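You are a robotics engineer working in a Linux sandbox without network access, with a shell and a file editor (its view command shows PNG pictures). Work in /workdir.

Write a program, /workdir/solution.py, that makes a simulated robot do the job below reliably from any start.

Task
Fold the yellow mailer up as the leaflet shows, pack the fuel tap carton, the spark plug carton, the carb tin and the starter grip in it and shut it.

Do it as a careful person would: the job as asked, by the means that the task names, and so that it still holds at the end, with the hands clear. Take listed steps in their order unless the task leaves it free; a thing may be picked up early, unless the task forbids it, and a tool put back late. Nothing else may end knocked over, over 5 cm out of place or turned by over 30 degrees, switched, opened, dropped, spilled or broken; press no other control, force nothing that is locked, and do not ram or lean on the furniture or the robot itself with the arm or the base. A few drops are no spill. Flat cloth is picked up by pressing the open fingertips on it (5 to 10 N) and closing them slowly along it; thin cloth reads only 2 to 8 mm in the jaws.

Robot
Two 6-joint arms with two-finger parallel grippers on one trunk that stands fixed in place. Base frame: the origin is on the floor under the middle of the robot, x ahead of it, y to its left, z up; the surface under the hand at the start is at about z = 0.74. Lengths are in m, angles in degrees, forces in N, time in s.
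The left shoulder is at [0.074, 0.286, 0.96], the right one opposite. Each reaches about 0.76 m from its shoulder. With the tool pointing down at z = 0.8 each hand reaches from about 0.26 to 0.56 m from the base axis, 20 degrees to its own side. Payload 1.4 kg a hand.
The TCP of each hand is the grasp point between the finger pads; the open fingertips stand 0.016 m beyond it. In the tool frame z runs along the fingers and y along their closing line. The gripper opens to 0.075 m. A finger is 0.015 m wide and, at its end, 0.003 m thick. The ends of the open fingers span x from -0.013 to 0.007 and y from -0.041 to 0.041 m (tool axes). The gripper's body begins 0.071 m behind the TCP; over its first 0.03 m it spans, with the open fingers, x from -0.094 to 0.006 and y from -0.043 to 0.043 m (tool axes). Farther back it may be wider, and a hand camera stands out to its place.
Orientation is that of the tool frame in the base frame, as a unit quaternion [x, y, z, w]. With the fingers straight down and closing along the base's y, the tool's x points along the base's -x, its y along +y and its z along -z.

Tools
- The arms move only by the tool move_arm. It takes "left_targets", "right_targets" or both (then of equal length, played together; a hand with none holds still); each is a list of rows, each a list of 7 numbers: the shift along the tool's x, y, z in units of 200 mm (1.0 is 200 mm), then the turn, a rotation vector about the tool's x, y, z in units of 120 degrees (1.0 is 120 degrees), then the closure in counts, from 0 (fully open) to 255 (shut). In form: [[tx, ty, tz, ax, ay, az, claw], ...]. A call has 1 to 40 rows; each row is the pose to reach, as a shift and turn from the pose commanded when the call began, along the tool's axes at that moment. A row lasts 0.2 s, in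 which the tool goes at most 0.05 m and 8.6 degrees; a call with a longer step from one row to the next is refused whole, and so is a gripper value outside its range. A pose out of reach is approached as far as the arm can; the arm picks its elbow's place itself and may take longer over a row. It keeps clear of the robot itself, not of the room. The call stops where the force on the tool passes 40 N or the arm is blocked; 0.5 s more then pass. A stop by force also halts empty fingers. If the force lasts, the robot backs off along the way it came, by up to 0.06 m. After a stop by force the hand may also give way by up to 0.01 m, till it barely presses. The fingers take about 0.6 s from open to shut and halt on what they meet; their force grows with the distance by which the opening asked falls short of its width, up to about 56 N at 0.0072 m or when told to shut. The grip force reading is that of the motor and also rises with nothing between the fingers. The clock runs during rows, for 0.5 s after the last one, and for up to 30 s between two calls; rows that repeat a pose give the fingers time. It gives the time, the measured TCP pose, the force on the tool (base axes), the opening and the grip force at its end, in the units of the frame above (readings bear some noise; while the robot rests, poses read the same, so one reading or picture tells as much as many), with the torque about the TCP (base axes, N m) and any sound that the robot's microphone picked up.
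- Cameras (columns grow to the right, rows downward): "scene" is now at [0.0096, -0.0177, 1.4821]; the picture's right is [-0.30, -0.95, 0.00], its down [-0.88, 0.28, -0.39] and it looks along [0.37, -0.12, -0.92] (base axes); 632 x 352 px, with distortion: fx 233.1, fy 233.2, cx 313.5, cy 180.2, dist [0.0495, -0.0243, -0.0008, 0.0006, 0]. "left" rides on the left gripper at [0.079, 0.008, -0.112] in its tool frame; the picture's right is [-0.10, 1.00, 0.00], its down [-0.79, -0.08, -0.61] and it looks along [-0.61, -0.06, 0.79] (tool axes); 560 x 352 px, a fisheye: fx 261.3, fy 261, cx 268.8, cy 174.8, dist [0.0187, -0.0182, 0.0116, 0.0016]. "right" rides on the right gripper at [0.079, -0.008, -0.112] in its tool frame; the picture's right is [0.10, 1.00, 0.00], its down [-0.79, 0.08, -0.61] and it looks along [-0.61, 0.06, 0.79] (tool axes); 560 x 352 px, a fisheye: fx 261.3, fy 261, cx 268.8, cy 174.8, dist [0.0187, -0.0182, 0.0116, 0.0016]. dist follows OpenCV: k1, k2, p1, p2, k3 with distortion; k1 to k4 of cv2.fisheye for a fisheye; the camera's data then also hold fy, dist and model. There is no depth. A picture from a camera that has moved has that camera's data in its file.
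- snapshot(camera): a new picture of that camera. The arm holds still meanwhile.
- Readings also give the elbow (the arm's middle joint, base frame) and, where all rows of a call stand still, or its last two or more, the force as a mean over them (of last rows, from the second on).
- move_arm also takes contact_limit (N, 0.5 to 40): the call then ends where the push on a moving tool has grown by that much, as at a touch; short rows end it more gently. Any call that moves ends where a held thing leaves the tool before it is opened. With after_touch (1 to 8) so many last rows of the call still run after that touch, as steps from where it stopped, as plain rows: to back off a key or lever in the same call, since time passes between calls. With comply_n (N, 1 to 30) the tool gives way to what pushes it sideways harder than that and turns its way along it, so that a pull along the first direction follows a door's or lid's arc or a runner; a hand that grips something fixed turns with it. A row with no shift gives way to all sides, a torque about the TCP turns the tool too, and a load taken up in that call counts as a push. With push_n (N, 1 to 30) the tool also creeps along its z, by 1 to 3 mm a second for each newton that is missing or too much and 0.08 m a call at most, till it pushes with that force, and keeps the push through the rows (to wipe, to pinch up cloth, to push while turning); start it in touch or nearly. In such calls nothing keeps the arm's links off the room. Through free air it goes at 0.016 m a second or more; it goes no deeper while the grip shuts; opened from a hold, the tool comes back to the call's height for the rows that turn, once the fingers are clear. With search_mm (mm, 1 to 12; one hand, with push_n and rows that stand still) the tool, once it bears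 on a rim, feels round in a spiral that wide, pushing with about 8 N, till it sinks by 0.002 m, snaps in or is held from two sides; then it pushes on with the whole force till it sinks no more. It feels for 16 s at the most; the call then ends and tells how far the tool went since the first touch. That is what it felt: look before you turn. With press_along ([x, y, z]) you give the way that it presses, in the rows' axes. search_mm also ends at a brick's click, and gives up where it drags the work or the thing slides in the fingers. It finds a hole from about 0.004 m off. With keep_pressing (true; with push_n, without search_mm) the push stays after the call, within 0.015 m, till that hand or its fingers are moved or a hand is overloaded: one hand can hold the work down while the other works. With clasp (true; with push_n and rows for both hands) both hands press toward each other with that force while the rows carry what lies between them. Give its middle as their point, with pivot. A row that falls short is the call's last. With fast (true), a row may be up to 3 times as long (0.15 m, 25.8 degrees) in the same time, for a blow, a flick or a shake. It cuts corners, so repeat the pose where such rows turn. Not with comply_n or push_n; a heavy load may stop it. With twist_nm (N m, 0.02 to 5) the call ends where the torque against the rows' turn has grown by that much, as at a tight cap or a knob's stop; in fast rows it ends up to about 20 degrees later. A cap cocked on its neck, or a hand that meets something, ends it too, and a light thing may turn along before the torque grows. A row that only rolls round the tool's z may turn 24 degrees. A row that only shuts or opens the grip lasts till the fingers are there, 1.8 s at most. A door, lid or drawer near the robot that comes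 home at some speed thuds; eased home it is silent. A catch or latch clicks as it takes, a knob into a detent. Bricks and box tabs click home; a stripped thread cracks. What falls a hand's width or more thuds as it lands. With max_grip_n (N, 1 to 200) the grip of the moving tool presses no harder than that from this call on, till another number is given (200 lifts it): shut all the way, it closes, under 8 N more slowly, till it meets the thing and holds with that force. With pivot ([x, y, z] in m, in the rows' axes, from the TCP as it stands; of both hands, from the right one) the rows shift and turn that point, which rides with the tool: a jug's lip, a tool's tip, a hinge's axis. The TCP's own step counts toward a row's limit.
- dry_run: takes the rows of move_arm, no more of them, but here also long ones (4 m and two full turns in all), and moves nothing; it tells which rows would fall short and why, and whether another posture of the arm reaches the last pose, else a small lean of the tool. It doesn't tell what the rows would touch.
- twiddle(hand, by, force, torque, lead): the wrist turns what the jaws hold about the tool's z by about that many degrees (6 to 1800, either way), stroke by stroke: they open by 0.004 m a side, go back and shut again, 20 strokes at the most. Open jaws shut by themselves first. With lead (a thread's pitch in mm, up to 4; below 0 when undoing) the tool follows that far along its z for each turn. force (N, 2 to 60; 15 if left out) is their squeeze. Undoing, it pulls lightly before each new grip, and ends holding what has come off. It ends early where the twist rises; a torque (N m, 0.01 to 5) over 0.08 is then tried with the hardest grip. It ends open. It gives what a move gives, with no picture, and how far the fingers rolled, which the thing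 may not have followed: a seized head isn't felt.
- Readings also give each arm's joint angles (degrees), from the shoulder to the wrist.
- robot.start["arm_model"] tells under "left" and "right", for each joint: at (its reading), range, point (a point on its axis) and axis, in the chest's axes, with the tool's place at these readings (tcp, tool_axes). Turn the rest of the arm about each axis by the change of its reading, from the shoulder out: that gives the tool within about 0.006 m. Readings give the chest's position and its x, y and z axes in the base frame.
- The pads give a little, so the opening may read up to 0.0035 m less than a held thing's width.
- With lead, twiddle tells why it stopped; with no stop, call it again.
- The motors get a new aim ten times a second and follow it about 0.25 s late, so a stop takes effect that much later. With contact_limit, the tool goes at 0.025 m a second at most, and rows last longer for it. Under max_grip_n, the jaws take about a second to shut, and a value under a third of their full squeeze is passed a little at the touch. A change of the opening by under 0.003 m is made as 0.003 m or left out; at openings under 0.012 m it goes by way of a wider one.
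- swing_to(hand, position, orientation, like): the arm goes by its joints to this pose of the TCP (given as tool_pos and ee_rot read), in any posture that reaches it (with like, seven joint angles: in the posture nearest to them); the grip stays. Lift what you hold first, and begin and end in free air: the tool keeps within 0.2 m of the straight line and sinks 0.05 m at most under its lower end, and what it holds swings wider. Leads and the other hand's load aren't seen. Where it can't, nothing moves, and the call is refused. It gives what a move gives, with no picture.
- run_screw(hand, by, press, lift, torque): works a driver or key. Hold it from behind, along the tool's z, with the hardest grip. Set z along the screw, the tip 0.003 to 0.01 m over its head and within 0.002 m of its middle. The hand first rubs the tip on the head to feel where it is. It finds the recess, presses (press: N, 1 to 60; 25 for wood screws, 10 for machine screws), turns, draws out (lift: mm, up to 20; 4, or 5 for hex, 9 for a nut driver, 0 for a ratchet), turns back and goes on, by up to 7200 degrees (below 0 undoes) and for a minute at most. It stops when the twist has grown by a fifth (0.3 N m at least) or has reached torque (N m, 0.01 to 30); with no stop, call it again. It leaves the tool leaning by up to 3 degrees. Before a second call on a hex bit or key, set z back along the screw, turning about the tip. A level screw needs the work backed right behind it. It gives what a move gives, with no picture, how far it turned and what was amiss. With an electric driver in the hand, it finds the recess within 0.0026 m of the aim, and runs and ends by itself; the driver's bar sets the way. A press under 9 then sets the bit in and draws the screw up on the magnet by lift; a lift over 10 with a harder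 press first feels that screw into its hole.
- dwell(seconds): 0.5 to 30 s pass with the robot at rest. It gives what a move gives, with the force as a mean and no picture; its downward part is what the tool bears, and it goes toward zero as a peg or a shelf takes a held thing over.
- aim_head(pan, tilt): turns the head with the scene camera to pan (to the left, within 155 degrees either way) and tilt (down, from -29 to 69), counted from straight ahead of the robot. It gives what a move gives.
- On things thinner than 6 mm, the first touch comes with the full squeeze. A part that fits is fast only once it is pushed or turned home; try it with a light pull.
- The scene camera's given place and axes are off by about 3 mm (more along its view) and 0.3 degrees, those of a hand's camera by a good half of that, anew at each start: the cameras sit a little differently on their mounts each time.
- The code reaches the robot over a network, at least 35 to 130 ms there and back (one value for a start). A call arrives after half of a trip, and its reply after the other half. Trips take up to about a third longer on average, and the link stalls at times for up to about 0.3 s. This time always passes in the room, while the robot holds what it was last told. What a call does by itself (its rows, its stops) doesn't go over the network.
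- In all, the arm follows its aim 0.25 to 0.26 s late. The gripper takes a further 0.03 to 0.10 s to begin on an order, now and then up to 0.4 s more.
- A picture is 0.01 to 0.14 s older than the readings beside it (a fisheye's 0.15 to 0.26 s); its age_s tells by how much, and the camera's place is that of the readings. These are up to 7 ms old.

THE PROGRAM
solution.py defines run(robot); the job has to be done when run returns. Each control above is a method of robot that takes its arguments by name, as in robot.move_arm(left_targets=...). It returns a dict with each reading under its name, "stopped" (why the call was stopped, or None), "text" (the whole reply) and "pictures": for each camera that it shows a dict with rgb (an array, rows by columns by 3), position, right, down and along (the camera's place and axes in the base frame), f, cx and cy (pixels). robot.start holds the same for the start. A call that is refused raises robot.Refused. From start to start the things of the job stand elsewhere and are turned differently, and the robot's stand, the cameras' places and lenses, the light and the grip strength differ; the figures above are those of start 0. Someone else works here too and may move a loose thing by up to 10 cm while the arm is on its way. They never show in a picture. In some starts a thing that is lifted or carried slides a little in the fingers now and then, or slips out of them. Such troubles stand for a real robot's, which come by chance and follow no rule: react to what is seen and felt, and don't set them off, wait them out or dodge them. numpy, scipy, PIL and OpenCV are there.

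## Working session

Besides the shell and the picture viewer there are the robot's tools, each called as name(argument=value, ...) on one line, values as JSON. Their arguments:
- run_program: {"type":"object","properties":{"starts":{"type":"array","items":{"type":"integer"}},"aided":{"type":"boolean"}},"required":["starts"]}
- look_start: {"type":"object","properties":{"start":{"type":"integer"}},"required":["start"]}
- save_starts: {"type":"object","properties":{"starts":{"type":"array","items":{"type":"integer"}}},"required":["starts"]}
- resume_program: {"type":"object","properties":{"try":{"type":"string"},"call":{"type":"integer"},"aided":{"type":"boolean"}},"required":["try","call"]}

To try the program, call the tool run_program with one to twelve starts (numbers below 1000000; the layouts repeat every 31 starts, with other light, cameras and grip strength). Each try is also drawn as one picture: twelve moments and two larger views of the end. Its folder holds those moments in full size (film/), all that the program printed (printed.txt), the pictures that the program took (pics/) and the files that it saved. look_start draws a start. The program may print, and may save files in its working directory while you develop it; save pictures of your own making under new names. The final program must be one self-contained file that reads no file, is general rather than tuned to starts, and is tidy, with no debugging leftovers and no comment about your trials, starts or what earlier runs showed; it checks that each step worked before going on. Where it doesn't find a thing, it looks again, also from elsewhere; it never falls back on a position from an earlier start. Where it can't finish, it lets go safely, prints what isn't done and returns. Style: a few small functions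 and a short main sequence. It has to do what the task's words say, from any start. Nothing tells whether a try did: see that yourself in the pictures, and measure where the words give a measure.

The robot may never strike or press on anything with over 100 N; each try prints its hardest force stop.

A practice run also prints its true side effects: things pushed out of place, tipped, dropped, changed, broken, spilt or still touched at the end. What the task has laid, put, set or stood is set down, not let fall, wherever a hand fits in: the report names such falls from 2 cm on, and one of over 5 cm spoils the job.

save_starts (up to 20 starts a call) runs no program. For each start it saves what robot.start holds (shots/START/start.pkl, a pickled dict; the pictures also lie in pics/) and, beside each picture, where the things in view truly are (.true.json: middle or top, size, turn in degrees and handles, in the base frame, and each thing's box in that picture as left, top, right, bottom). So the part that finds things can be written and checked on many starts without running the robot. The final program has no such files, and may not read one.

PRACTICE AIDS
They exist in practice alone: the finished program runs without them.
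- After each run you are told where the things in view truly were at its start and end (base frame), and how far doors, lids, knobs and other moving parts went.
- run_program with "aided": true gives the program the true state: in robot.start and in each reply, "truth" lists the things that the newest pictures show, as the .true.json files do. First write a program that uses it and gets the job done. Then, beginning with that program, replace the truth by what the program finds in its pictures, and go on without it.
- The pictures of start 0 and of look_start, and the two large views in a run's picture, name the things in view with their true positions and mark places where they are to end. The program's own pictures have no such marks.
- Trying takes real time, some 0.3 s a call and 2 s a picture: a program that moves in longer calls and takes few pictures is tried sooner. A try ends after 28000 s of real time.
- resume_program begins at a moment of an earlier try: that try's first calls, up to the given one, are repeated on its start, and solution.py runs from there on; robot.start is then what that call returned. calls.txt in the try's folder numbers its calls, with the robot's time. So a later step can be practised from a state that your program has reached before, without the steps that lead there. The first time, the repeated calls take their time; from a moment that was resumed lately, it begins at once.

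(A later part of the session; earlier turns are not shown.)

View /workdir/v/a.png

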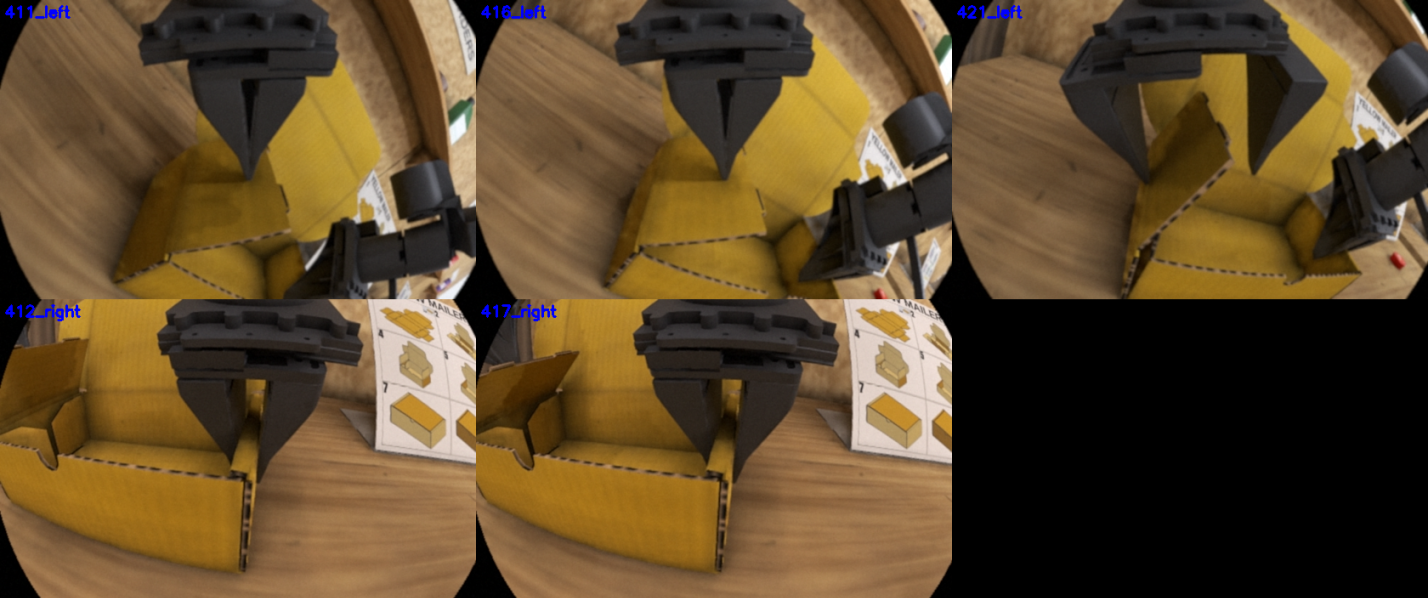

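```bash
cd /workdir; ls; wc -l s/*.py; cat m.py
```

```text
__pycache__
cal.pkl
cal1.py
cal2.py
cal3.py
cal4.py
cam.py
chk.py
crop.py
dry.py
ed.py
fitarm.py
guard.py
guard2.py
guardD.pkl
items.py
kin.py
lg.sh
lib0.py
lk.py
log.txt
lv.sh
m.py
m_059.py
m_fold.py
m_old_shut.py
m_walls.py
mk.sh
mont.py
opt.py
pics
runs
s
shots
solution.py
src
start0
t.py
t0.py
t1.py
t2.py
top.py
top2.py
up.py
v
vis.py
   78 s/a_geom.py
  135 s/b_arm.py
   42 s/c_box.py
  233 s/d_eye.py
  160 s/e_rig.py
  187 s/f_items.py
  264 s/g_flat.py
  218 s/h_walls.py
  133 s/i_shut.py
   60 s/j_main.py
  121 s/z_dev.py
 1631 total
FROM='071_start0'
def roll_chain(rig, side):
    P=lambda: rig.peek('scene','left','right')
    P()
    for p in on_chain(90, 30, 15, 40, 4.3), on_chain(90, 45, 15, 25, 5, -0.5, opening=70), on_chain(90, 60, 15, 20, 5.5, -1, opening=70), on_chain(90, 75, 15, 18, 6, -1, opening=None), on_chain(90, 88, 22, 16, 7, depth=1, opening=None):
        rig.go(side,p,pace=5); P()
    raise KeyError
def run(robot): dev_run(robot,STEPS[:14])
```

```bash
cd /workdir; cat s/a_geom.py s/b_arm.py s/c_box.py
```

```text
import itertools
import re
from collections import namedtuple
from contextlib import suppress
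from functools import partial

import cv2
import numpy as np
from scipy import ndimage
from scipy.linalg import block_diag
from scipy.spatial.transform import Rotation

# Lengths are in mm and angles in degrees; a pose is a 4x4 matrix.
EX, EY, EZ = np.eye(3)
SIDE = {'left': 1, 'right': -1}
BOTH = LEFT, RIGHT = 1, -1


class Trouble(Exception):
    """A step did not work."""


def unit(v):
    v = np.asarray(v, float)
    return v / (np.linalg.norm(v, axis=-1, keepdims=True) + 1e-12)


def frame(rot=np.eye(3), at=(0, 0, 0)):
    pose = np.eye(4)
    pose[:3, :3], pose[:3, 3] = rot, at
    return pose


def shift(x=0, y=0, z=0):
    return frame(at=(x, y, z))


def turn(axis, angle, about=(0, 0, 0)):
    rot = cv2.Rodrigues(np.asarray(axis, float) * np.radians(angle))[0]
    return frame(rot, about - rot @ np.asarray(about, float))


def inv(pose):
    return frame(pose[:3, :3].T, -pose[:3, :3].T @ pose[:3, 3])


def apply(pose, points):
    return np.asarray(points, float) @ pose[:3, :3].T + pose[:3, 3]


def rotvec(rot):
    return Rotation.from_matrix(rot).as_rotvec(degrees=True)


def gap(a, b):
    """Shift and turn (a rotation vector) that take pose a to pose b."""
    return np.r_[b[:3, 3] - a[:3, 3], rotvec(b[:3, :3] @ a[:3, :3].T)]


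def nudge(pose, step):
    return frame(turn(step[3:], 1)[:3, :3] @ pose[:3, :3], pose[:3, 3] + step[:3])


def twist(axis, about, at):
    """What one degree about an axis does to a pose at a point."""
    return np.r_[np.radians(np.cross(axis, at - about)), axis]


def on_table(x, y, yaw=0):
    return shift(x, y, 740) @ turn(EZ, yaw)


def place_of(pose):
    """The x, y and yaw of something that lies on the table."""
    return np.r_[pose[:2, 3], np.degrees(np.arctan2(pose[1, 0], pose[0, 0]))]


TABLE = on_table(0, 0)


class Arm:
    """One arm's kinematics, and a model of how its true pose differs from its readings."""
    JOINTS = [0, 1, 3, 4, 5, 6]
    STIFFNESS = np.array([80, 80, 80, 10, 10, 10])
    MIDDLE = np.array([30, 40, 90, 40, 90, 0])
    # Expected size of: joint offsets, joint gains, sag per N m, base tilt, base shift, camera shift, camera turn.
    SPREAD = np.r_[0.7, 1.5, 1.5, 4, 1.5, 1.5, [0.5] * 6, 0.1, 0.15, 0.6, 0.6, 0.5, 1, 12, 4, 4, [1.5] * 3, [0.25] * 3]

    def __init__(self, start, name):
        model, chest = start['arm_model'][name], np.array(start['chest position'])
        self.name, self.side = name, SIDE[name]
        self.at, self.range, self.axes = (np.array(model[k])[self.JOINTS] for k in ('at', 'range', 'axis'))
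        self.axes = unit(self.axes)
        self.points = 1000 * (np.array(model['point'])[self.JOINTS] + chest)
        self.home = frame(Rotation.from_matrix(np.transpose(model['tool_axes'])).as_matrix(), 1000 * (model['tcp'] + chest))
        self.error = np.zeros(len(self.SPREAD))
        self.read(start)
        self.set_aim((self.q, np.zeros(3), self.width))
        self.mount = inv(self.reading) @ camera_pose(start['pictures'][name])

    def read(self, reply):
        name = self.name
        self.reading = frame(Rotation.from_quat(reply[name + '_ee_rot']).as_matrix(), 1000 * np.array(reply[name + '_tool_pos']))
        self.angles, self.width = list(reply[name + '_joint angles']), 1000 * reply[name + '_grip_width']
        self.q = self.solve(self.reading, np.array(self.angles)[self.JOINTS], self.nominal)[0]

    def nominal(self, q):
        """The tool's pose at these joint angles, with each joint's place and axis."""
        pose, points, axes = np.eye(4), [], []
        for point, axis, angle in zip(self.points, self.axes, q - self.at):
            points.append(apply(pose, point))
            axes.append(pose[:3, :3] @ axis)
            pose = pose @ turn(axis, angle, point)
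        return pose @ self.home, np.array(points), np.array(axes)

    def joint_terms(self, q):
        """How each offset, gain and sag coefficient enters the joint angles."""
        tool, points, axes = self.nominal(q)
        masses = np.array([1.4, 1.0, 0.8, 0.7])
        centres = np.array([points[1:3].mean(0), points[2:4].mean(0), points[3::2].mean(0), apply(tool, [0, 0, -110])])
        torque = [np.cross(masses[i:] @ (centres[i:] - points[i + 1]), -0.0098 * EZ) @ axes[i + 1] for i in range(4)]
        return np.c_[np.eye(6), np.diag((q - self.MIDDLE) / 57), np.eye(6)[:, 1:5] * torque]

    def actual(self, q):
        """Like nominal, for where the arm truly is at these readings."""
        error = self.error
        tool, points, axes = self.nominal(q + self.joint_terms(q) @ error[:16])
        base = shift(*error[18:21]) @ turn([*error[16:18], 0], 1, self.points[0])
        return base @ tool, apply(base, points), axes @ base[:3, :3].T

    def camera(self, q):
        """The hand camera's true pose, and its change with each term of the error."""
        tool, points, axes = self.actual(q)
        pose = tool @ self.mount @ nudge(np.eye(4), self.error[21:])
        at, rot = pose[:3, 3], pose[:3, :3]
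        joints = np.array([twist(a, p, at) for a, p in zip(axes, points)]).T
        return pose, np.c_[joints @ self.joint_terms(q), twist(EX, points[0], at), twist(EY, points[0], at),
                           np.eye(6)[:, :3], np.kron(np.eye(2), rot)]

    def solve(self, pose, q, forward):
        """Joint angles near q that give this pose, and by how much they miss it."""
        weight = np.array([1, 1, 1, 3, 3, 3])
        for _ in range(40):
            tool, points, axes = forward(q)
            miss = gap(tool, pose) * weight
            if np.linalg.norm(miss) < 0.03:
                break
            jac = np.c_[np.radians(np.cross(axes, tool[:3, 3] - points)), axes].T * weight[:, None]
            step = jac.T @ np.linalg.solve(jac @ jac.T + 0.01 * np.eye(6), miss)
            q = np.clip(q + step * min(1, 25 / np.abs(step).max()), *self.range.T)
        return q, np.linalg.norm(miss)

    def tips(self, q):
        return self.actual(q)[0] @ shift(z=16)

    def reach(self, tips, q, slack=15):
        """Joint angles near q that truly bring the fingertips to this pose; to get far, the hand may lean by slack."""
        axis = unit(np.cross(tips[:3, 2], tips[:3, 3] - self.points[1]))
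        for lean in np.arange(0, slack + 1, 1.5):
            found, miss = self.solve(turn(axis, lean, tips[:3, 3]) @ tips @ shift(z=-16), q, self.actual)
            if miss < 1 and found[2] > 18:
                return found
        raise Trouble(f'the {self.name} hand cannot reach {tips[:3, 3].round()}')

    def pressing(self, q, force):
        """The pose to command so that the soft joints push with this force at q, as far as they can without a stop."""
        tool, points, axes = self.actual(q)
        torque = np.cross(axes, apply(tool, [0, 0, 16]) - points) @ force / 1000
        bend = np.degrees(torque / self.STIFFNESS)
        trail = np.linalg.norm(np.radians(bend) @ np.cross(axes, tool[:3, 3] - points))
        return self.nominal(q + bend * 108 / max(trail, 108))[0]

    def set_aim(self, aim):
        self.aim, self.command = aim, self.pressing(*aim[:2])

    def targets(self, aims):
        """The rows of move_arm for these aims."""
        steps = [(inv(self.command) @ self.pressing(q, force), opening) for q, force, opening in aims]
        return [np.r_[step[:3, 3] / 200, rotvec(step[:3, :3]) / 120, np.clip(255 - 3.4 * opening, 0, 255)].tolist()
                for step, opening in steps]

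    # Balls (x, y, z, radius) that outline a finger, half of the hand, the wrist and the forearm.
    BALLS = [np.array(b, float) for b in (
        [(8, 5, 14, 4), (4, 14, -5, 5), (8, 17, -36, 9), (-27, 13, -23, 6), (-62, 26, -53, 8), (4, 22, -64, 11), (-93, 19, -72, 9)],
        [(-88, 29, -97, 9), (-6, 44, -91, 8), (-50, 36, -110, 12), (-43, 0, -140, 28), (-44, 0, -175, 33),
         (104, 6, -120, 9), (90, 6, -136, 11), (80, 8, -112, 10), (48, 0, -108, 11)],
        [(73, -12, -3, 24), (68, -12, 32, 23), (2, 16, 56, 34), (9, -17, 54, 36), (-64, 6, -5, 26)],
        [(-20, 0, 13, 44), (18, 0, 50, 35), (12, 0, 100, 37), (20, 0, 150, 35), (20, 0, 200, 35)])]

    def outline(self, joints, opening):
        """Balls that outline the hand, wrist and forearm, from the result of nominal or actual."""
        tool, points, axes = joints
        wrist, mirror = apply(tool, [-44, 0, -166]), np.diag([1, -1, 1, 1])
        back, fore = unit(points[3] - wrist), unit(points[2] - points[3])
        finger = shift(0, opening / 2)
        frames = [(tool @ finger, 0), (tool @ mirror @ finger, 0), (tool, 1), (tool @ mirror, 1),
                  (frame(np.c_[axes[4], axes[3], back], wrist), 2), (frame(np.c_[np.cross(axes[3], fore), axes[3], fore], points[3]), 3)]
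        return np.vstack([np.c_[apply(f, self.BALLS[i][:, :3]), self.BALLS[i][:, 3]] for f, i in frames])


def apart(a, b):
    """The clearance between two sets of balls."""
    return (np.linalg.norm(a[:, None, :3] - b[:, :3], axis=2) - a[:, 3:] - b[:, 3]).min()


def off_stand(balls):
    """The clearance between balls and the beam that the arms stand on."""
    return (np.hypot(np.maximum(balls[:, 0] - 152, 0), balls[:, 2] - np.clip(balls[:, 2], 797, 863)) - balls[:, 3]).min()


def camera_pose(picture):
    axes = np.transpose([picture[k] for k in ('right', 'down', 'along')])
    return frame(Rotation.from_matrix(axes).as_matrix(), 1000 * np.asarray(picture['position']))


def mirrored(points):
    return [(x, -y) for x, y in points[::-1]]


def blank_panels():
    """Each panel's parent, a point on its crease, the way it extends from there, and its outline, in the flat blank.

    The blank's x runs from the front wall to the lid and its y to the left; side is 1 (left) or -1 (right).
    """
    def whole(half):
        return half + mirrored(half)

    panels = {'base': (None, None, None, whole([(66.5, 108.2), (-66.5, 108.2)])),
              'front': ('base', (-66.5, 0), -EX, whole([(-66.5, 104.9), (-129.5, 104.9), (-129.5, 12), (-121, 8.5), (-117.5, 0.1)])),
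              'back': ('base', (66.5, 0), EX, whole([(129.5, 104.9), (66.5, 104.9)])),
              'lid': ('back', (129.5, 0), EX, whole([(259.5, 97.4), (129.5, 97.4)])),
              'tuck': ('lid', (259.5, 0), EX, whole([(316.5, 74.5), (311.2, 87.2), (298.5, 92.5), (259.5, 92.5)]))}
    ear = [(126, 104.9), (126, 143), (110, 167.2), (74, 167.2), (70, 163), (70, 104.9)]
    inner = [(63.5, 178.1), (60.5, 238.3), (47, 238.3), (46, 241), (24.5, 241), (23.5, 238.3)]
    inner += [(-x, y) for x, y in inner[::-1]]
    wing = [(255, 97.4), (235, 151.5), (183, 151.5), (150, 128), (135, 110), (131, 97.4)]
    for side in (1, -1):
        for name, parent, crease, outline in (
                ('front ear', 'front', 104.9, [(-x, y) for x, y in ear[::-1]]), ('back ear', 'back', 104.9, ear),
                ('outer', 'base', 108.2, [(67, 108.2), (67, 171.2), (-67, 171.2), (-67, 108.2)]),
                ('top', ('outer', side), 171.2, [(65, 171.2), (65, 178.1), (-65, 178.1), (-65, 171.2)]),
                ('inner', ('top', side), 178.1, inner), ('wing', 'lid', 97.4, wing)):
            panels[name, side] = (parent, (0, side * crease), side * EY, outline if side > 0 else mirrored(outline))
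    return panels


PANELS = blank_panels()


def panel_poses(angles):
    """Where each panel of the flat blank goes when the creases stand at these angles."""
    poses = {'base': np.eye(4)}
    for name, (parent, crease, way, _) in list(PANELS.items())[1:]:
        poses[name] = poses[parent] @ turn(np.cross(way, EZ), angles.get(name, 0), (*crease, 1.5))
    return poses
```

```bash
cd /workdir; cat s/d_eye.py s/e_rig.py
```

```text
class View:
    """A picture, sorted into yellow card, wood and the rest."""

    def __init__(self, picture):
        self.picture, self.pose = picture, camera_pose(picture)
        self.red, self.green, self.blue = np.log(cv2.GaussianBlur(picture['rgb'].astype(np.float32), (0, 0), 0.7) + 4).transpose(2, 0, 1)
        warmth = self.red - self.blue
        self.black = (self.red < 4.5) & (warmth < 2.65 - self.red / 2) & (warmth > -0.25) & (abs(self.red - self.green - 0.15) < 0.35)
        self.warm = (warmth > 0.45) & (self.red - self.green > -0.1) & (self.red > 3.1)
        self.yellow = 2.3 * self.green - 1.3 * self.red - self.blue - 0.44
        self.vote = (np.clip(5 * self.yellow, -1, 1) * (self.warm & ~self.black))[::2, ::2]
        self.hidden = np.zeros_like(self.warm)

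    def hide(self, balls):
        """Marks the part of the picture that these balls span."""
        ends = balls[:, None, :3] + 1.5 * balls[:, None, 3:] * np.r_[np.eye(3), -np.eye(3)]
        hull = cv2.convexHull(self.project(ends.reshape(-1, 3)).astype(np.int32))
        self.hidden = cv2.fillConvexPoly(np.uint8(self.hidden), hull, 1) > 0

    def project(self, points):
        x, y, z = np.moveaxis(apply(inv(self.pose), points), -1, 0)
        lens = self.picture
        if lens['model'] == 'fisheye':
            radius = np.hypot(x, y) + 1e-9
            angle = np.arctan2(radius, z)
            scale = angle * np.polyval([*lens['dist'][::-1], 1], np.minimum(angle, 1.3) ** 2) / radius
            u, v = x * scale, y * scale
        else:
            k1, k2, p1, p2, k3 = lens['dist']
            x, y = x / np.maximum(z, 1), y / np.maximum(z, 1)
            square = np.minimum(x * x + y * y, 3)
            scale = np.polyval([k3, k2, k1, 1], square)
            u, v = x * scale + 2 * p1 * x * y + p2 * (square + 2 * x * x), y * scale + p1 * (square + 2 * y * y) + 2 * p2 * x * y
        return np.stack([lens['f'] * u + lens['cx'], lens['fy'] * v + lens['cy']], -1)

    def silhouette(self, rims):
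        """The mailer's panels drawn at half the picture's size."""
        mask = np.zeros(self.vote.shape, np.uint8)
        for pixels in np.split(self.project(rims), RIM_ENDS):
            cv2.fillPoly(mask, [np.round(8 * pixels).astype(np.int32)], 1, shift=4)
        return mask

    def edges(self, rims, axes, reach):
        """Where the mailer's outline meets the wood: which rim points, their miss in pixels, and its change with their place."""
        middle = (rims + rims[RIM_NEXT]) / 2
        along = unit(rims[RIM_NEXT] - rims)
        pixels = self.project(middle)
        slopes = self.project(middle[:, None] + np.eye(3)) - pixels[:, None]
        normal = unit(np.einsum('ni,nij->nj', along, slopes)) @ [[0, 1], [-1, 0]]
        slope = np.einsum('nij,nj->ni', slopes, normal)
        outward = np.sign((np.cross(along, axes) * slope).sum(1))[:, None]
        normal, slope = normal * outward, slope * outward
        pixels = pixels + normal * 1.5 * np.abs((axes * slope).sum(1))[:, None]
        free = np.flatnonzero(sample(self.silhouette(rims), (pixels + 4 * normal) / 2, 0, 1) == 0)
        steps = np.arange(-reach - 3, reach + 4)
        line = pixels[free, None] + steps[:, None] * normal[free, None]
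        yellow, warm = sample(self.yellow, line), sample(self.warm, line, 0)
        inside, before, after, outside = yellow[:, 1:-6], yellow[:, 3:-4], yellow[:, 4:-3], yellow[:, 6:-1]
        found = (before > 0) & (after <= 0) & (inside > 0.05) & (outside < -0.05) & (inside - outside > 0.3)
        found &= warm[:, :-7] & warm[:, 4:-3] & warm[:, 7:]
        miss = np.where(found, steps[3:-4] + before / np.maximum(before - after, 1e-6), np.inf)
        miss = np.take_along_axis(miss, np.abs(miss).argmin(1)[:, None], 1)[:, 0]
        seen = np.isfinite(miss)
        return free[seen], miss[seen], slope[free[seen]]


def sample(image, pixels, order=1, beyond=0):
    return ndimage.map_coordinates(image, [pixels[..., 1], pixels[..., 0]], order=order, cval=beyond)


def rim(outline):
    corners = np.array(outline, float)
    return np.vstack([np.linspace(a, b, int(np.linalg.norm(b - a) / 7) + 1, endpoint=False)
                      for a, b in zip(corners, np.roll(corners, -1, 0))])


def lineage(name):
    return [] if name == 'base' else [name] + lineage(PANELS[name][0])


CREASES = list(PANELS)[1:]
RIMS = [np.pad(rim(panel[3]), ((0, 0), (0, 1)), constant_values=1.5) for panel in PANELS.values()]
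RIM_PANEL = np.repeat(np.arange(len(RIMS)), [len(points) for points in RIMS])
RIM_ENDS = np.flatnonzero(np.diff(RIM_PANEL)) + 1
RIM_NEXT = np.concatenate([np.roll(part, -1) for part in np.split(np.arange(len(RIM_PANEL)), RIM_ENDS)])
MOVED_BY = np.array([[crease in lineage(name) for crease in CREASES] for name in PANELS])[RIM_PANEL]


class Tracker:
    """A Kalman filter for the errors of both arms and of the scene camera, the mailer's place and its creases' angles.

    It fits the outline of the mailer's panels to that of the yellow card in the pictures.
    """
    ERRORS = {'left': slice(0, 27), 'right': slice(27, 54), 'scene': slice(54, 60)}
    PLACE, ANGLES = slice(60, 63), slice(63, 79)

    def __init__(self, arms):
        self.arms = {arm.name: arm for arm in arms}
        self.state = np.zeros(79)
        self.cov = np.diag(np.r_[Arm.SPREAD, Arm.SPREAD, 3, 3, 4, [0.3] * 3, np.zeros(19)] ** 2)
        for arm in arms:
            arm.error = self.state[self.ERRORS[arm.name]]

    @property
    def box(self):
        return on_table(*self.state[self.PLACE])

    @property
    def angles(self):
        return dict(zip(CREASES, self.state[self.ANGLES]))

    def expect(self, index, value, spread):
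        """Forgets what was known of a part of the state."""
        self.state[index] = value
        self.cov[index], self.cov[:, index] = 0, 0
        self.cov[index, index] = np.diag(np.square(spread))

    def mailer(self):
        """The panels' rim points with their normals, and a point on each crease with its axis."""
        poses = [self.box @ pose for pose in panel_poses(self.angles).values()]
        creases = [(apply(pose, (*at, 1.5)), pose[:3, :3] @ np.cross(way, EZ))
                   for pose, (_, at, way, _) in zip(poses[1:], list(PANELS.values())[1:])]
        return np.vstack(list(map(apply, poses, RIMS))), np.array(poses)[RIM_PANEL, :3, 2], np.array(creases)

    def camera(self, name, view):
        """The camera's true pose, and its change with each term of its error."""
        if name in self.arms:
            return self.arms[name].camera(self.arms[name].q)
        given = camera_pose(view.picture)
        return given @ nudge(np.eye(4), self.state[self.ERRORS[name]]), np.kron(np.eye(2), given[:3, :3])

    def score(self, views):
        rims = self.mailer()[0]
        return sum((view.silhouette(rims) * view.vote).sum() for view in views.values())

    def fit(self, views, reaches=(30, 24, 18, 12, 8, 6, 4, 3, 3)):
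        """Brings the state into line with the pictures; gives its new covariance and the number of edge points that fit."""
        prior = np.r_[self.state, np.zeros(6 * len(views))]
        state, wobble = prior.copy(), np.tile([0.8] * 3 + [0.2] * 3, len(views))
        certainty = np.linalg.inv(block_diag(self.cov + 1e-6 * np.eye(79), np.diag(wobble ** 2)))
        for reach in reaches:
            rims, normals, creases = self.mailer()
            matrix, vector, count = certainty.copy(), certainty @ (prior - state), 0
            for number, (name, view) in enumerate(views.items()):
                own = slice(79 + 6 * number, 85 + 6 * number)
                pose, change = self.camera(name, view)
                view.pose = nudge(pose, state[own])
                which, miss, slope = view.edges(rims, normals, reach if name in self.arms else max(3, reach // 2))
                points = (rims + rims[RIM_NEXT])[which] / 2
                jac = np.zeros((len(which), len(state)))
                jac[:, own] = -np.c_[slope, np.radians(np.cross(points - pose[:3, 3], slope))]
                jac[:, self.ERRORS[name]] = jac[:, own] @ change
                jac[:, self.PLACE] = np.c_[slope[:, :2], np.radians(np.cross(points - self.box[:3, 3], slope)[:, 2])]
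                lever = np.cross(creases[:, 1], points[:, None] - creases[:, 0])
                jac[:, self.ANGLES] = np.radians(np.einsum('nci,ni->nc', lever, slope)) * MOVED_BY[which]
                noise = 0.5 + (slope ** 2).sum(1) + (reach / 6) ** 2
                weight = 1 / (noise + miss ** 2)
                matrix += jac.T * weight @ jac
                vector += jac.T @ (weight * miss)
                count += (miss ** 2 < noise).sum()
            state += np.linalg.solve(matrix, vector)
            self.state[:] = state[:79]
        return np.linalg.inv(matrix)[:79, :79], count

    def scan(self, views, index, values, cost):
        """Sets terms of the state to those of the values that explain the pictures best."""
        scores = []
        for value in values:
            self.state[index] = value
            scores.append(self.score(views))
        self.state[index] = values[np.argmax(scores - cost)]

    def find(self, view):
        """Looks for the mailer all over the table in the scene picture."""
        card = ndimage.binary_opening(top_view(view, [view.yellow * view.warm], GRID)[0] > 0, iterations=2)
        blobs, count = ndimage.label(card)
        if not count:
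            raise Trouble('the mailer is not in sight')
        spot = GRID[blobs == np.bincount(blobs[card]).argmax()].mean(0)[:2]
        self.scan({'scene': view}, self.PLACE, [(*spot - turn(EZ, yaw)[:2, 0] * ahead, yaw)
                                                for yaw in range(-180, 180, 10) for ahead in (0, 30, 60, 90)], np.zeros(1))
        self.expect(self.PLACE, self.state[self.PLACE], (30, 30, 10))

    def misfit(self, views):
        """The share of the mailer's silhouette in which the pictures show bare wood."""
        rims = self.mailer()[0]
        votes = np.concatenate([view.vote[view.silhouette(rims) > 0] for view in views.values()])
        return (votes < -0.5).sum() / max(1, (votes != 0).sum())

    def calibrate(self, views):
        """Learns the errors of arms and cameras from pictures of the flat blank."""
        self.cov[self.PLACE, self.PLACE] += np.diag([0.01, 0.01, 0.001])
        self.cov, _ = self.fit(views)

    def track(self, views, box, expected, known):
        """Finds the mailer near this place, with creases near their expected angles, at their known ones, or as they were."""
        self.cov = np.zeros_like(self.cov)
        angles = list({**self.angles, **known, **expected}.values())
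        self.expect(self.ANGLES, angles, [20 if name in expected else 0.1 if name in known else 2 for name in CREASES])
        self.expect(self.PLACE, place_of(box), (10, 10, 5))
        self.settle(views, expected)
        if self.misfit(views) > 0.08:
            near, score = self.state.copy(), self.score(views)
            self.state[self.ANGLES] = angles
            self.find(views['scene'])
            self.settle(views, expected)
            if self.score(views) < 1.05 * score:
                self.state[:] = near

    def settle(self, views, expected):
        self.fit(views, (24, 16, 10))
        for index, name in enumerate(CREASES, self.ANGLES.start):
            if name in expected:
                values = np.arange(-10, 150, 5)
                self.scan(views, index, values, np.abs(values - expected[name]) / 2)
        self.fit(views, (12, 8, 6, 4, 3, 3))


def grid(x, y, length, width, step):
    """Points on the table round (x, y)."""
    rows, columns = np.mgrid[-length / 2:length / 2:step, -width / 2:width / 2:step]
    return np.stack([x + rows, y + columns, 0 * rows + TABLE[2, 3]], -1)


def top_view(view, images, points):
    """What these images of a view show at these points."""
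    pixels = view.project(points)
    return np.array([sample(np.float32(image), pixels) for image in images])


GRID = grid(460, 0, 620, 1160, 3)


MIRROR = np.diag([1., -1, 1, 1])
Tip = namedtuple('Tip', 'pose opening force')


def tip(x, y, z, yaw=0, pitch=0, lean=0, opening=0, finger=0, force=(0, 0, 0)):
    """A way point of the right hand's fingertips; the left hand takes its mirror image.

    Pitch points the fingers away from the camera's side, lean towards +y. With finger (-1 or 1) the place is that of
    one open finger. Force (N) is what the tips are to push with.
    """
    pose = shift(x, y, z) @ turn(EZ, yaw) @ turn(EX, lean) @ turn(EY, 180 - pitch) @ shift(0, -finger * opening / 2)
    return Tip(pose, opening, np.array(force, float))


def moved(point, x=0, y=0, z=0, opening=None):
    """A way point shifted, and without its push."""
    return Tip(shift(x, y, z) @ point.pose, point.opening if opening is None else opening, np.zeros(3))


class Rig:
    """Moves the two arms through way points, and keeps what is known of the table."""

    def __init__(self, robot):
        self.robot = robot
        self.arms = {side: Arm(robot.start, name) for name, side in SIDE.items()}
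        self.eye = Tracker(self.arms.values())
        self.box, self.angles = TABLE, self.eye.angles
        self.places, self.room, self.edge, self.adrift = {}, None, None, set()
        self.holder, self.clicks, self.known = None, 0, {}

    def place(self, side, point, base=None):
        """A way point, given in the mailer's frame or another, in the robot's frame."""
        base = self.box if base is None else base
        if side == LEFT:
            point = Tip(MIRROR @ point.pose @ MIRROR, point.opening, point.force * [1, -1, 1])
        return Tip(base @ point.pose, point.opening, base[:3, :3] @ point.force)

    def aim(self, side):
        """The way point that this hand was last sent to."""
        arm = self.arms[side]
        q, force, opening = arm.aim
        return self.place(side, Tip(inv(self.box) @ arm.tips(q), opening, force @ self.box[:3, :3]), np.eye(4))

    def where(self, side):
        """The fingertips' place in the mailer's frame, mirrored for the left hand."""
        arm = self.arms[side]
        return (inv(self.box) @ arm.tips(arm.q))[:3, 3] * [1, -side, 1]

    def plan(self, ways, pace, straight):
        """For each row, each arm's joint angles, force and opening."""
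        last = {side: self.arms[side].aim for side in ways}
        rows = []
        for points in zip(*ways.values()):
            goals = dict(zip(ways, points))
            ends = {side: self.arms[side].reach(goals[side].pose, last[side][0]) for side in ways}
            starts = {side: self.arms[side].tips(last[side][0]) for side in ways}
            count = 1
            for side, goal in goals.items():
                step = gap(starts[side], goal.pose)
                count = max(count, np.linalg.norm(step[:3]) / pace, np.linalg.norm(step[3:]) / min(6, pace),
                            np.abs(ends[side] - last[side][0]).max() / 6, np.linalg.norm(goal.force - last[side][1]) * 4 / pace)
            for share in np.linspace(0, 1, int(np.ceil(count)) + 1)[1:]:
                row = {}
                for side, goal in goals.items():
                    q, force, opening = (a + (b - a) * share for a, b in zip(last[side], (ends[side], goal.force, goal.opening)))
                    if straight:
                        q = self.arms[side].reach(nudge(starts[side], gap(starts[side], goal.pose) * share), q)
                    row[side] = q, force, opening
                rows.append(row)
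            last = rows[-1]
        return rows

    def play(self, rows, **options):
        """Sends the rows. A stop takes the push off both hands; where only something slid out of the jaws, they go on."""
        while rows:
            part = rows[:40]
            targets = {self.arms[side].name + '_targets': self.arms[side].targets([row[side] for row in part]) for side in part[0]}
            reply = self.robot.move_arm(**targets, **options)
            self.clicks += reply['text'].count('click')
            if 'as far as the arm can' in reply['text']:
                self.adrift.update(part[0])
            stop = reply['stopped'] or ''
            at = re.search(r'row (\d+)', stop)
            done = min(int(at[1]), len(part)) if at else len(part)
            aims = {side: part[done - 1].get(side, arm.aim) for side, arm in self.arms.items()}
            for side, arm in self.arms.items():
                arm.read(reply)
                arm.set_aim((arm.q, np.zeros(3), aims[side][2]) if stop else aims[side])
            for side in BOTH if stop else ():
                self.anchor(side)
            if stop and 'left the tool' not in stop:
                raise Trouble(f'the arm stopped: {stop}')
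            if stop:
                self.play([{side: [a + (b - a) * share for a, b in zip(arm.aim, aims[side])] for side, arm in self.arms.items()}
                           for share in (0.25, 0.5, 0.75, 1)])
            rows = rows[done:]

    def move(self, ways, pace=8, base=None, straight=True, **options):
        """Takes the hands (a dict by side) through their way points, at pace mm a row."""
        ways = {side: [self.place(side, point, base) for point in way] for side, way in ways.items()}
        self.play(self.plan(ways, pace, straight), **options)

    def go(self, sides, *way, **options):
        """Takes one hand, or both as mirror images, along straight lines."""
        self.move({int(side): way for side in np.ravel(sides)}, **options)

    def travel(self, sides, *way, **options):
        self.go(sides, *way, pace=30, straight=False, **options)

    def lift(self, side, height=80):
        self.go(side, moved(self.aim(side)), moved(self.aim(side), z=height), pace=15)

    def park(self, sides=BOTH):
        """Takes hands to where their cameras overlook the mailer."""
        self.travel(sides, tip(0, -275, 150, yaw=45, pitch=25, lean=10), base=on_table(350, self.box[1, 3]))
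        for side in self.adrift.intersection(np.ravel(sides)):
            self.anchor(side)

    def anchor(self, side):
        """Sends a hand to its way point outright. Rows are relative, so a stop or a row that fell short leaves it off."""
        arm = self.arms[side]
        self.adrift.add(side)
        with suppress(self.robot.Refused):
            arm.read(self.robot.swing_to(hand=arm.name, position=(arm.command[:3, 3] / 1000).tolist(), like=arm.angles,
                                         orientation=Rotation.from_matrix(arm.command[:3, :3]).as_quat().tolist()))
            self.adrift.discard(side)

    def insist(self, side):
        """Sends a hand on by as much as it trails its way point."""
        aim = self.aim(side)
        self.go(side, aim._replace(pose=shift(*np.clip(aim.pose[:3, 3] - self.where(side), -25, 25)) @ aim.pose), pace=4)

    def wait(self, seconds=0.5):
        reply = self.robot.dwell(seconds=seconds)
        for arm in self.arms.values():
            arm.read(reply)

    def pictures(self, *cameras):
        self.wait()
        views = {name: View(self.robot.snapshot(camera=name)['pictures'][name]) for name in cameras}
        for name, view in views.items():
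            view.pose = self.eye.camera(name, view)[0]
            if name in SIDE:
                arm = self.arms[SIDE[name]]
                for finger in np.split(arm.outline(arm.actual(arm.q), arm.aim[2])[:14], 2):
                    view.hide(finger)
        return views

    def look(self, expected=()):
        """Measures the mailer's place and angles; expected holds those of the creases that have been worked."""
        unloaded = [arm.name for arm in self.arms.values() if np.linalg.norm(arm.aim[1]) < 4]
        self.eye.track(self.pictures('scene', *unloaded), self.box, dict(expected), self.known)
        self.box, self.angles = self.eye.box, self.eye.angles

    def clearance(self, points):
        """How far these points lie from the leaflet and whatever else leans back at the far side of the table."""
        feet = points[:, :2] - np.outer(points[:, 2] - TABLE[2, 3], (0.3, 0))
        return ndimage.map_coordinates(self.room, (feet - GRID[0, 0, :2]).T / 3, order=1, mode='nearest')
```

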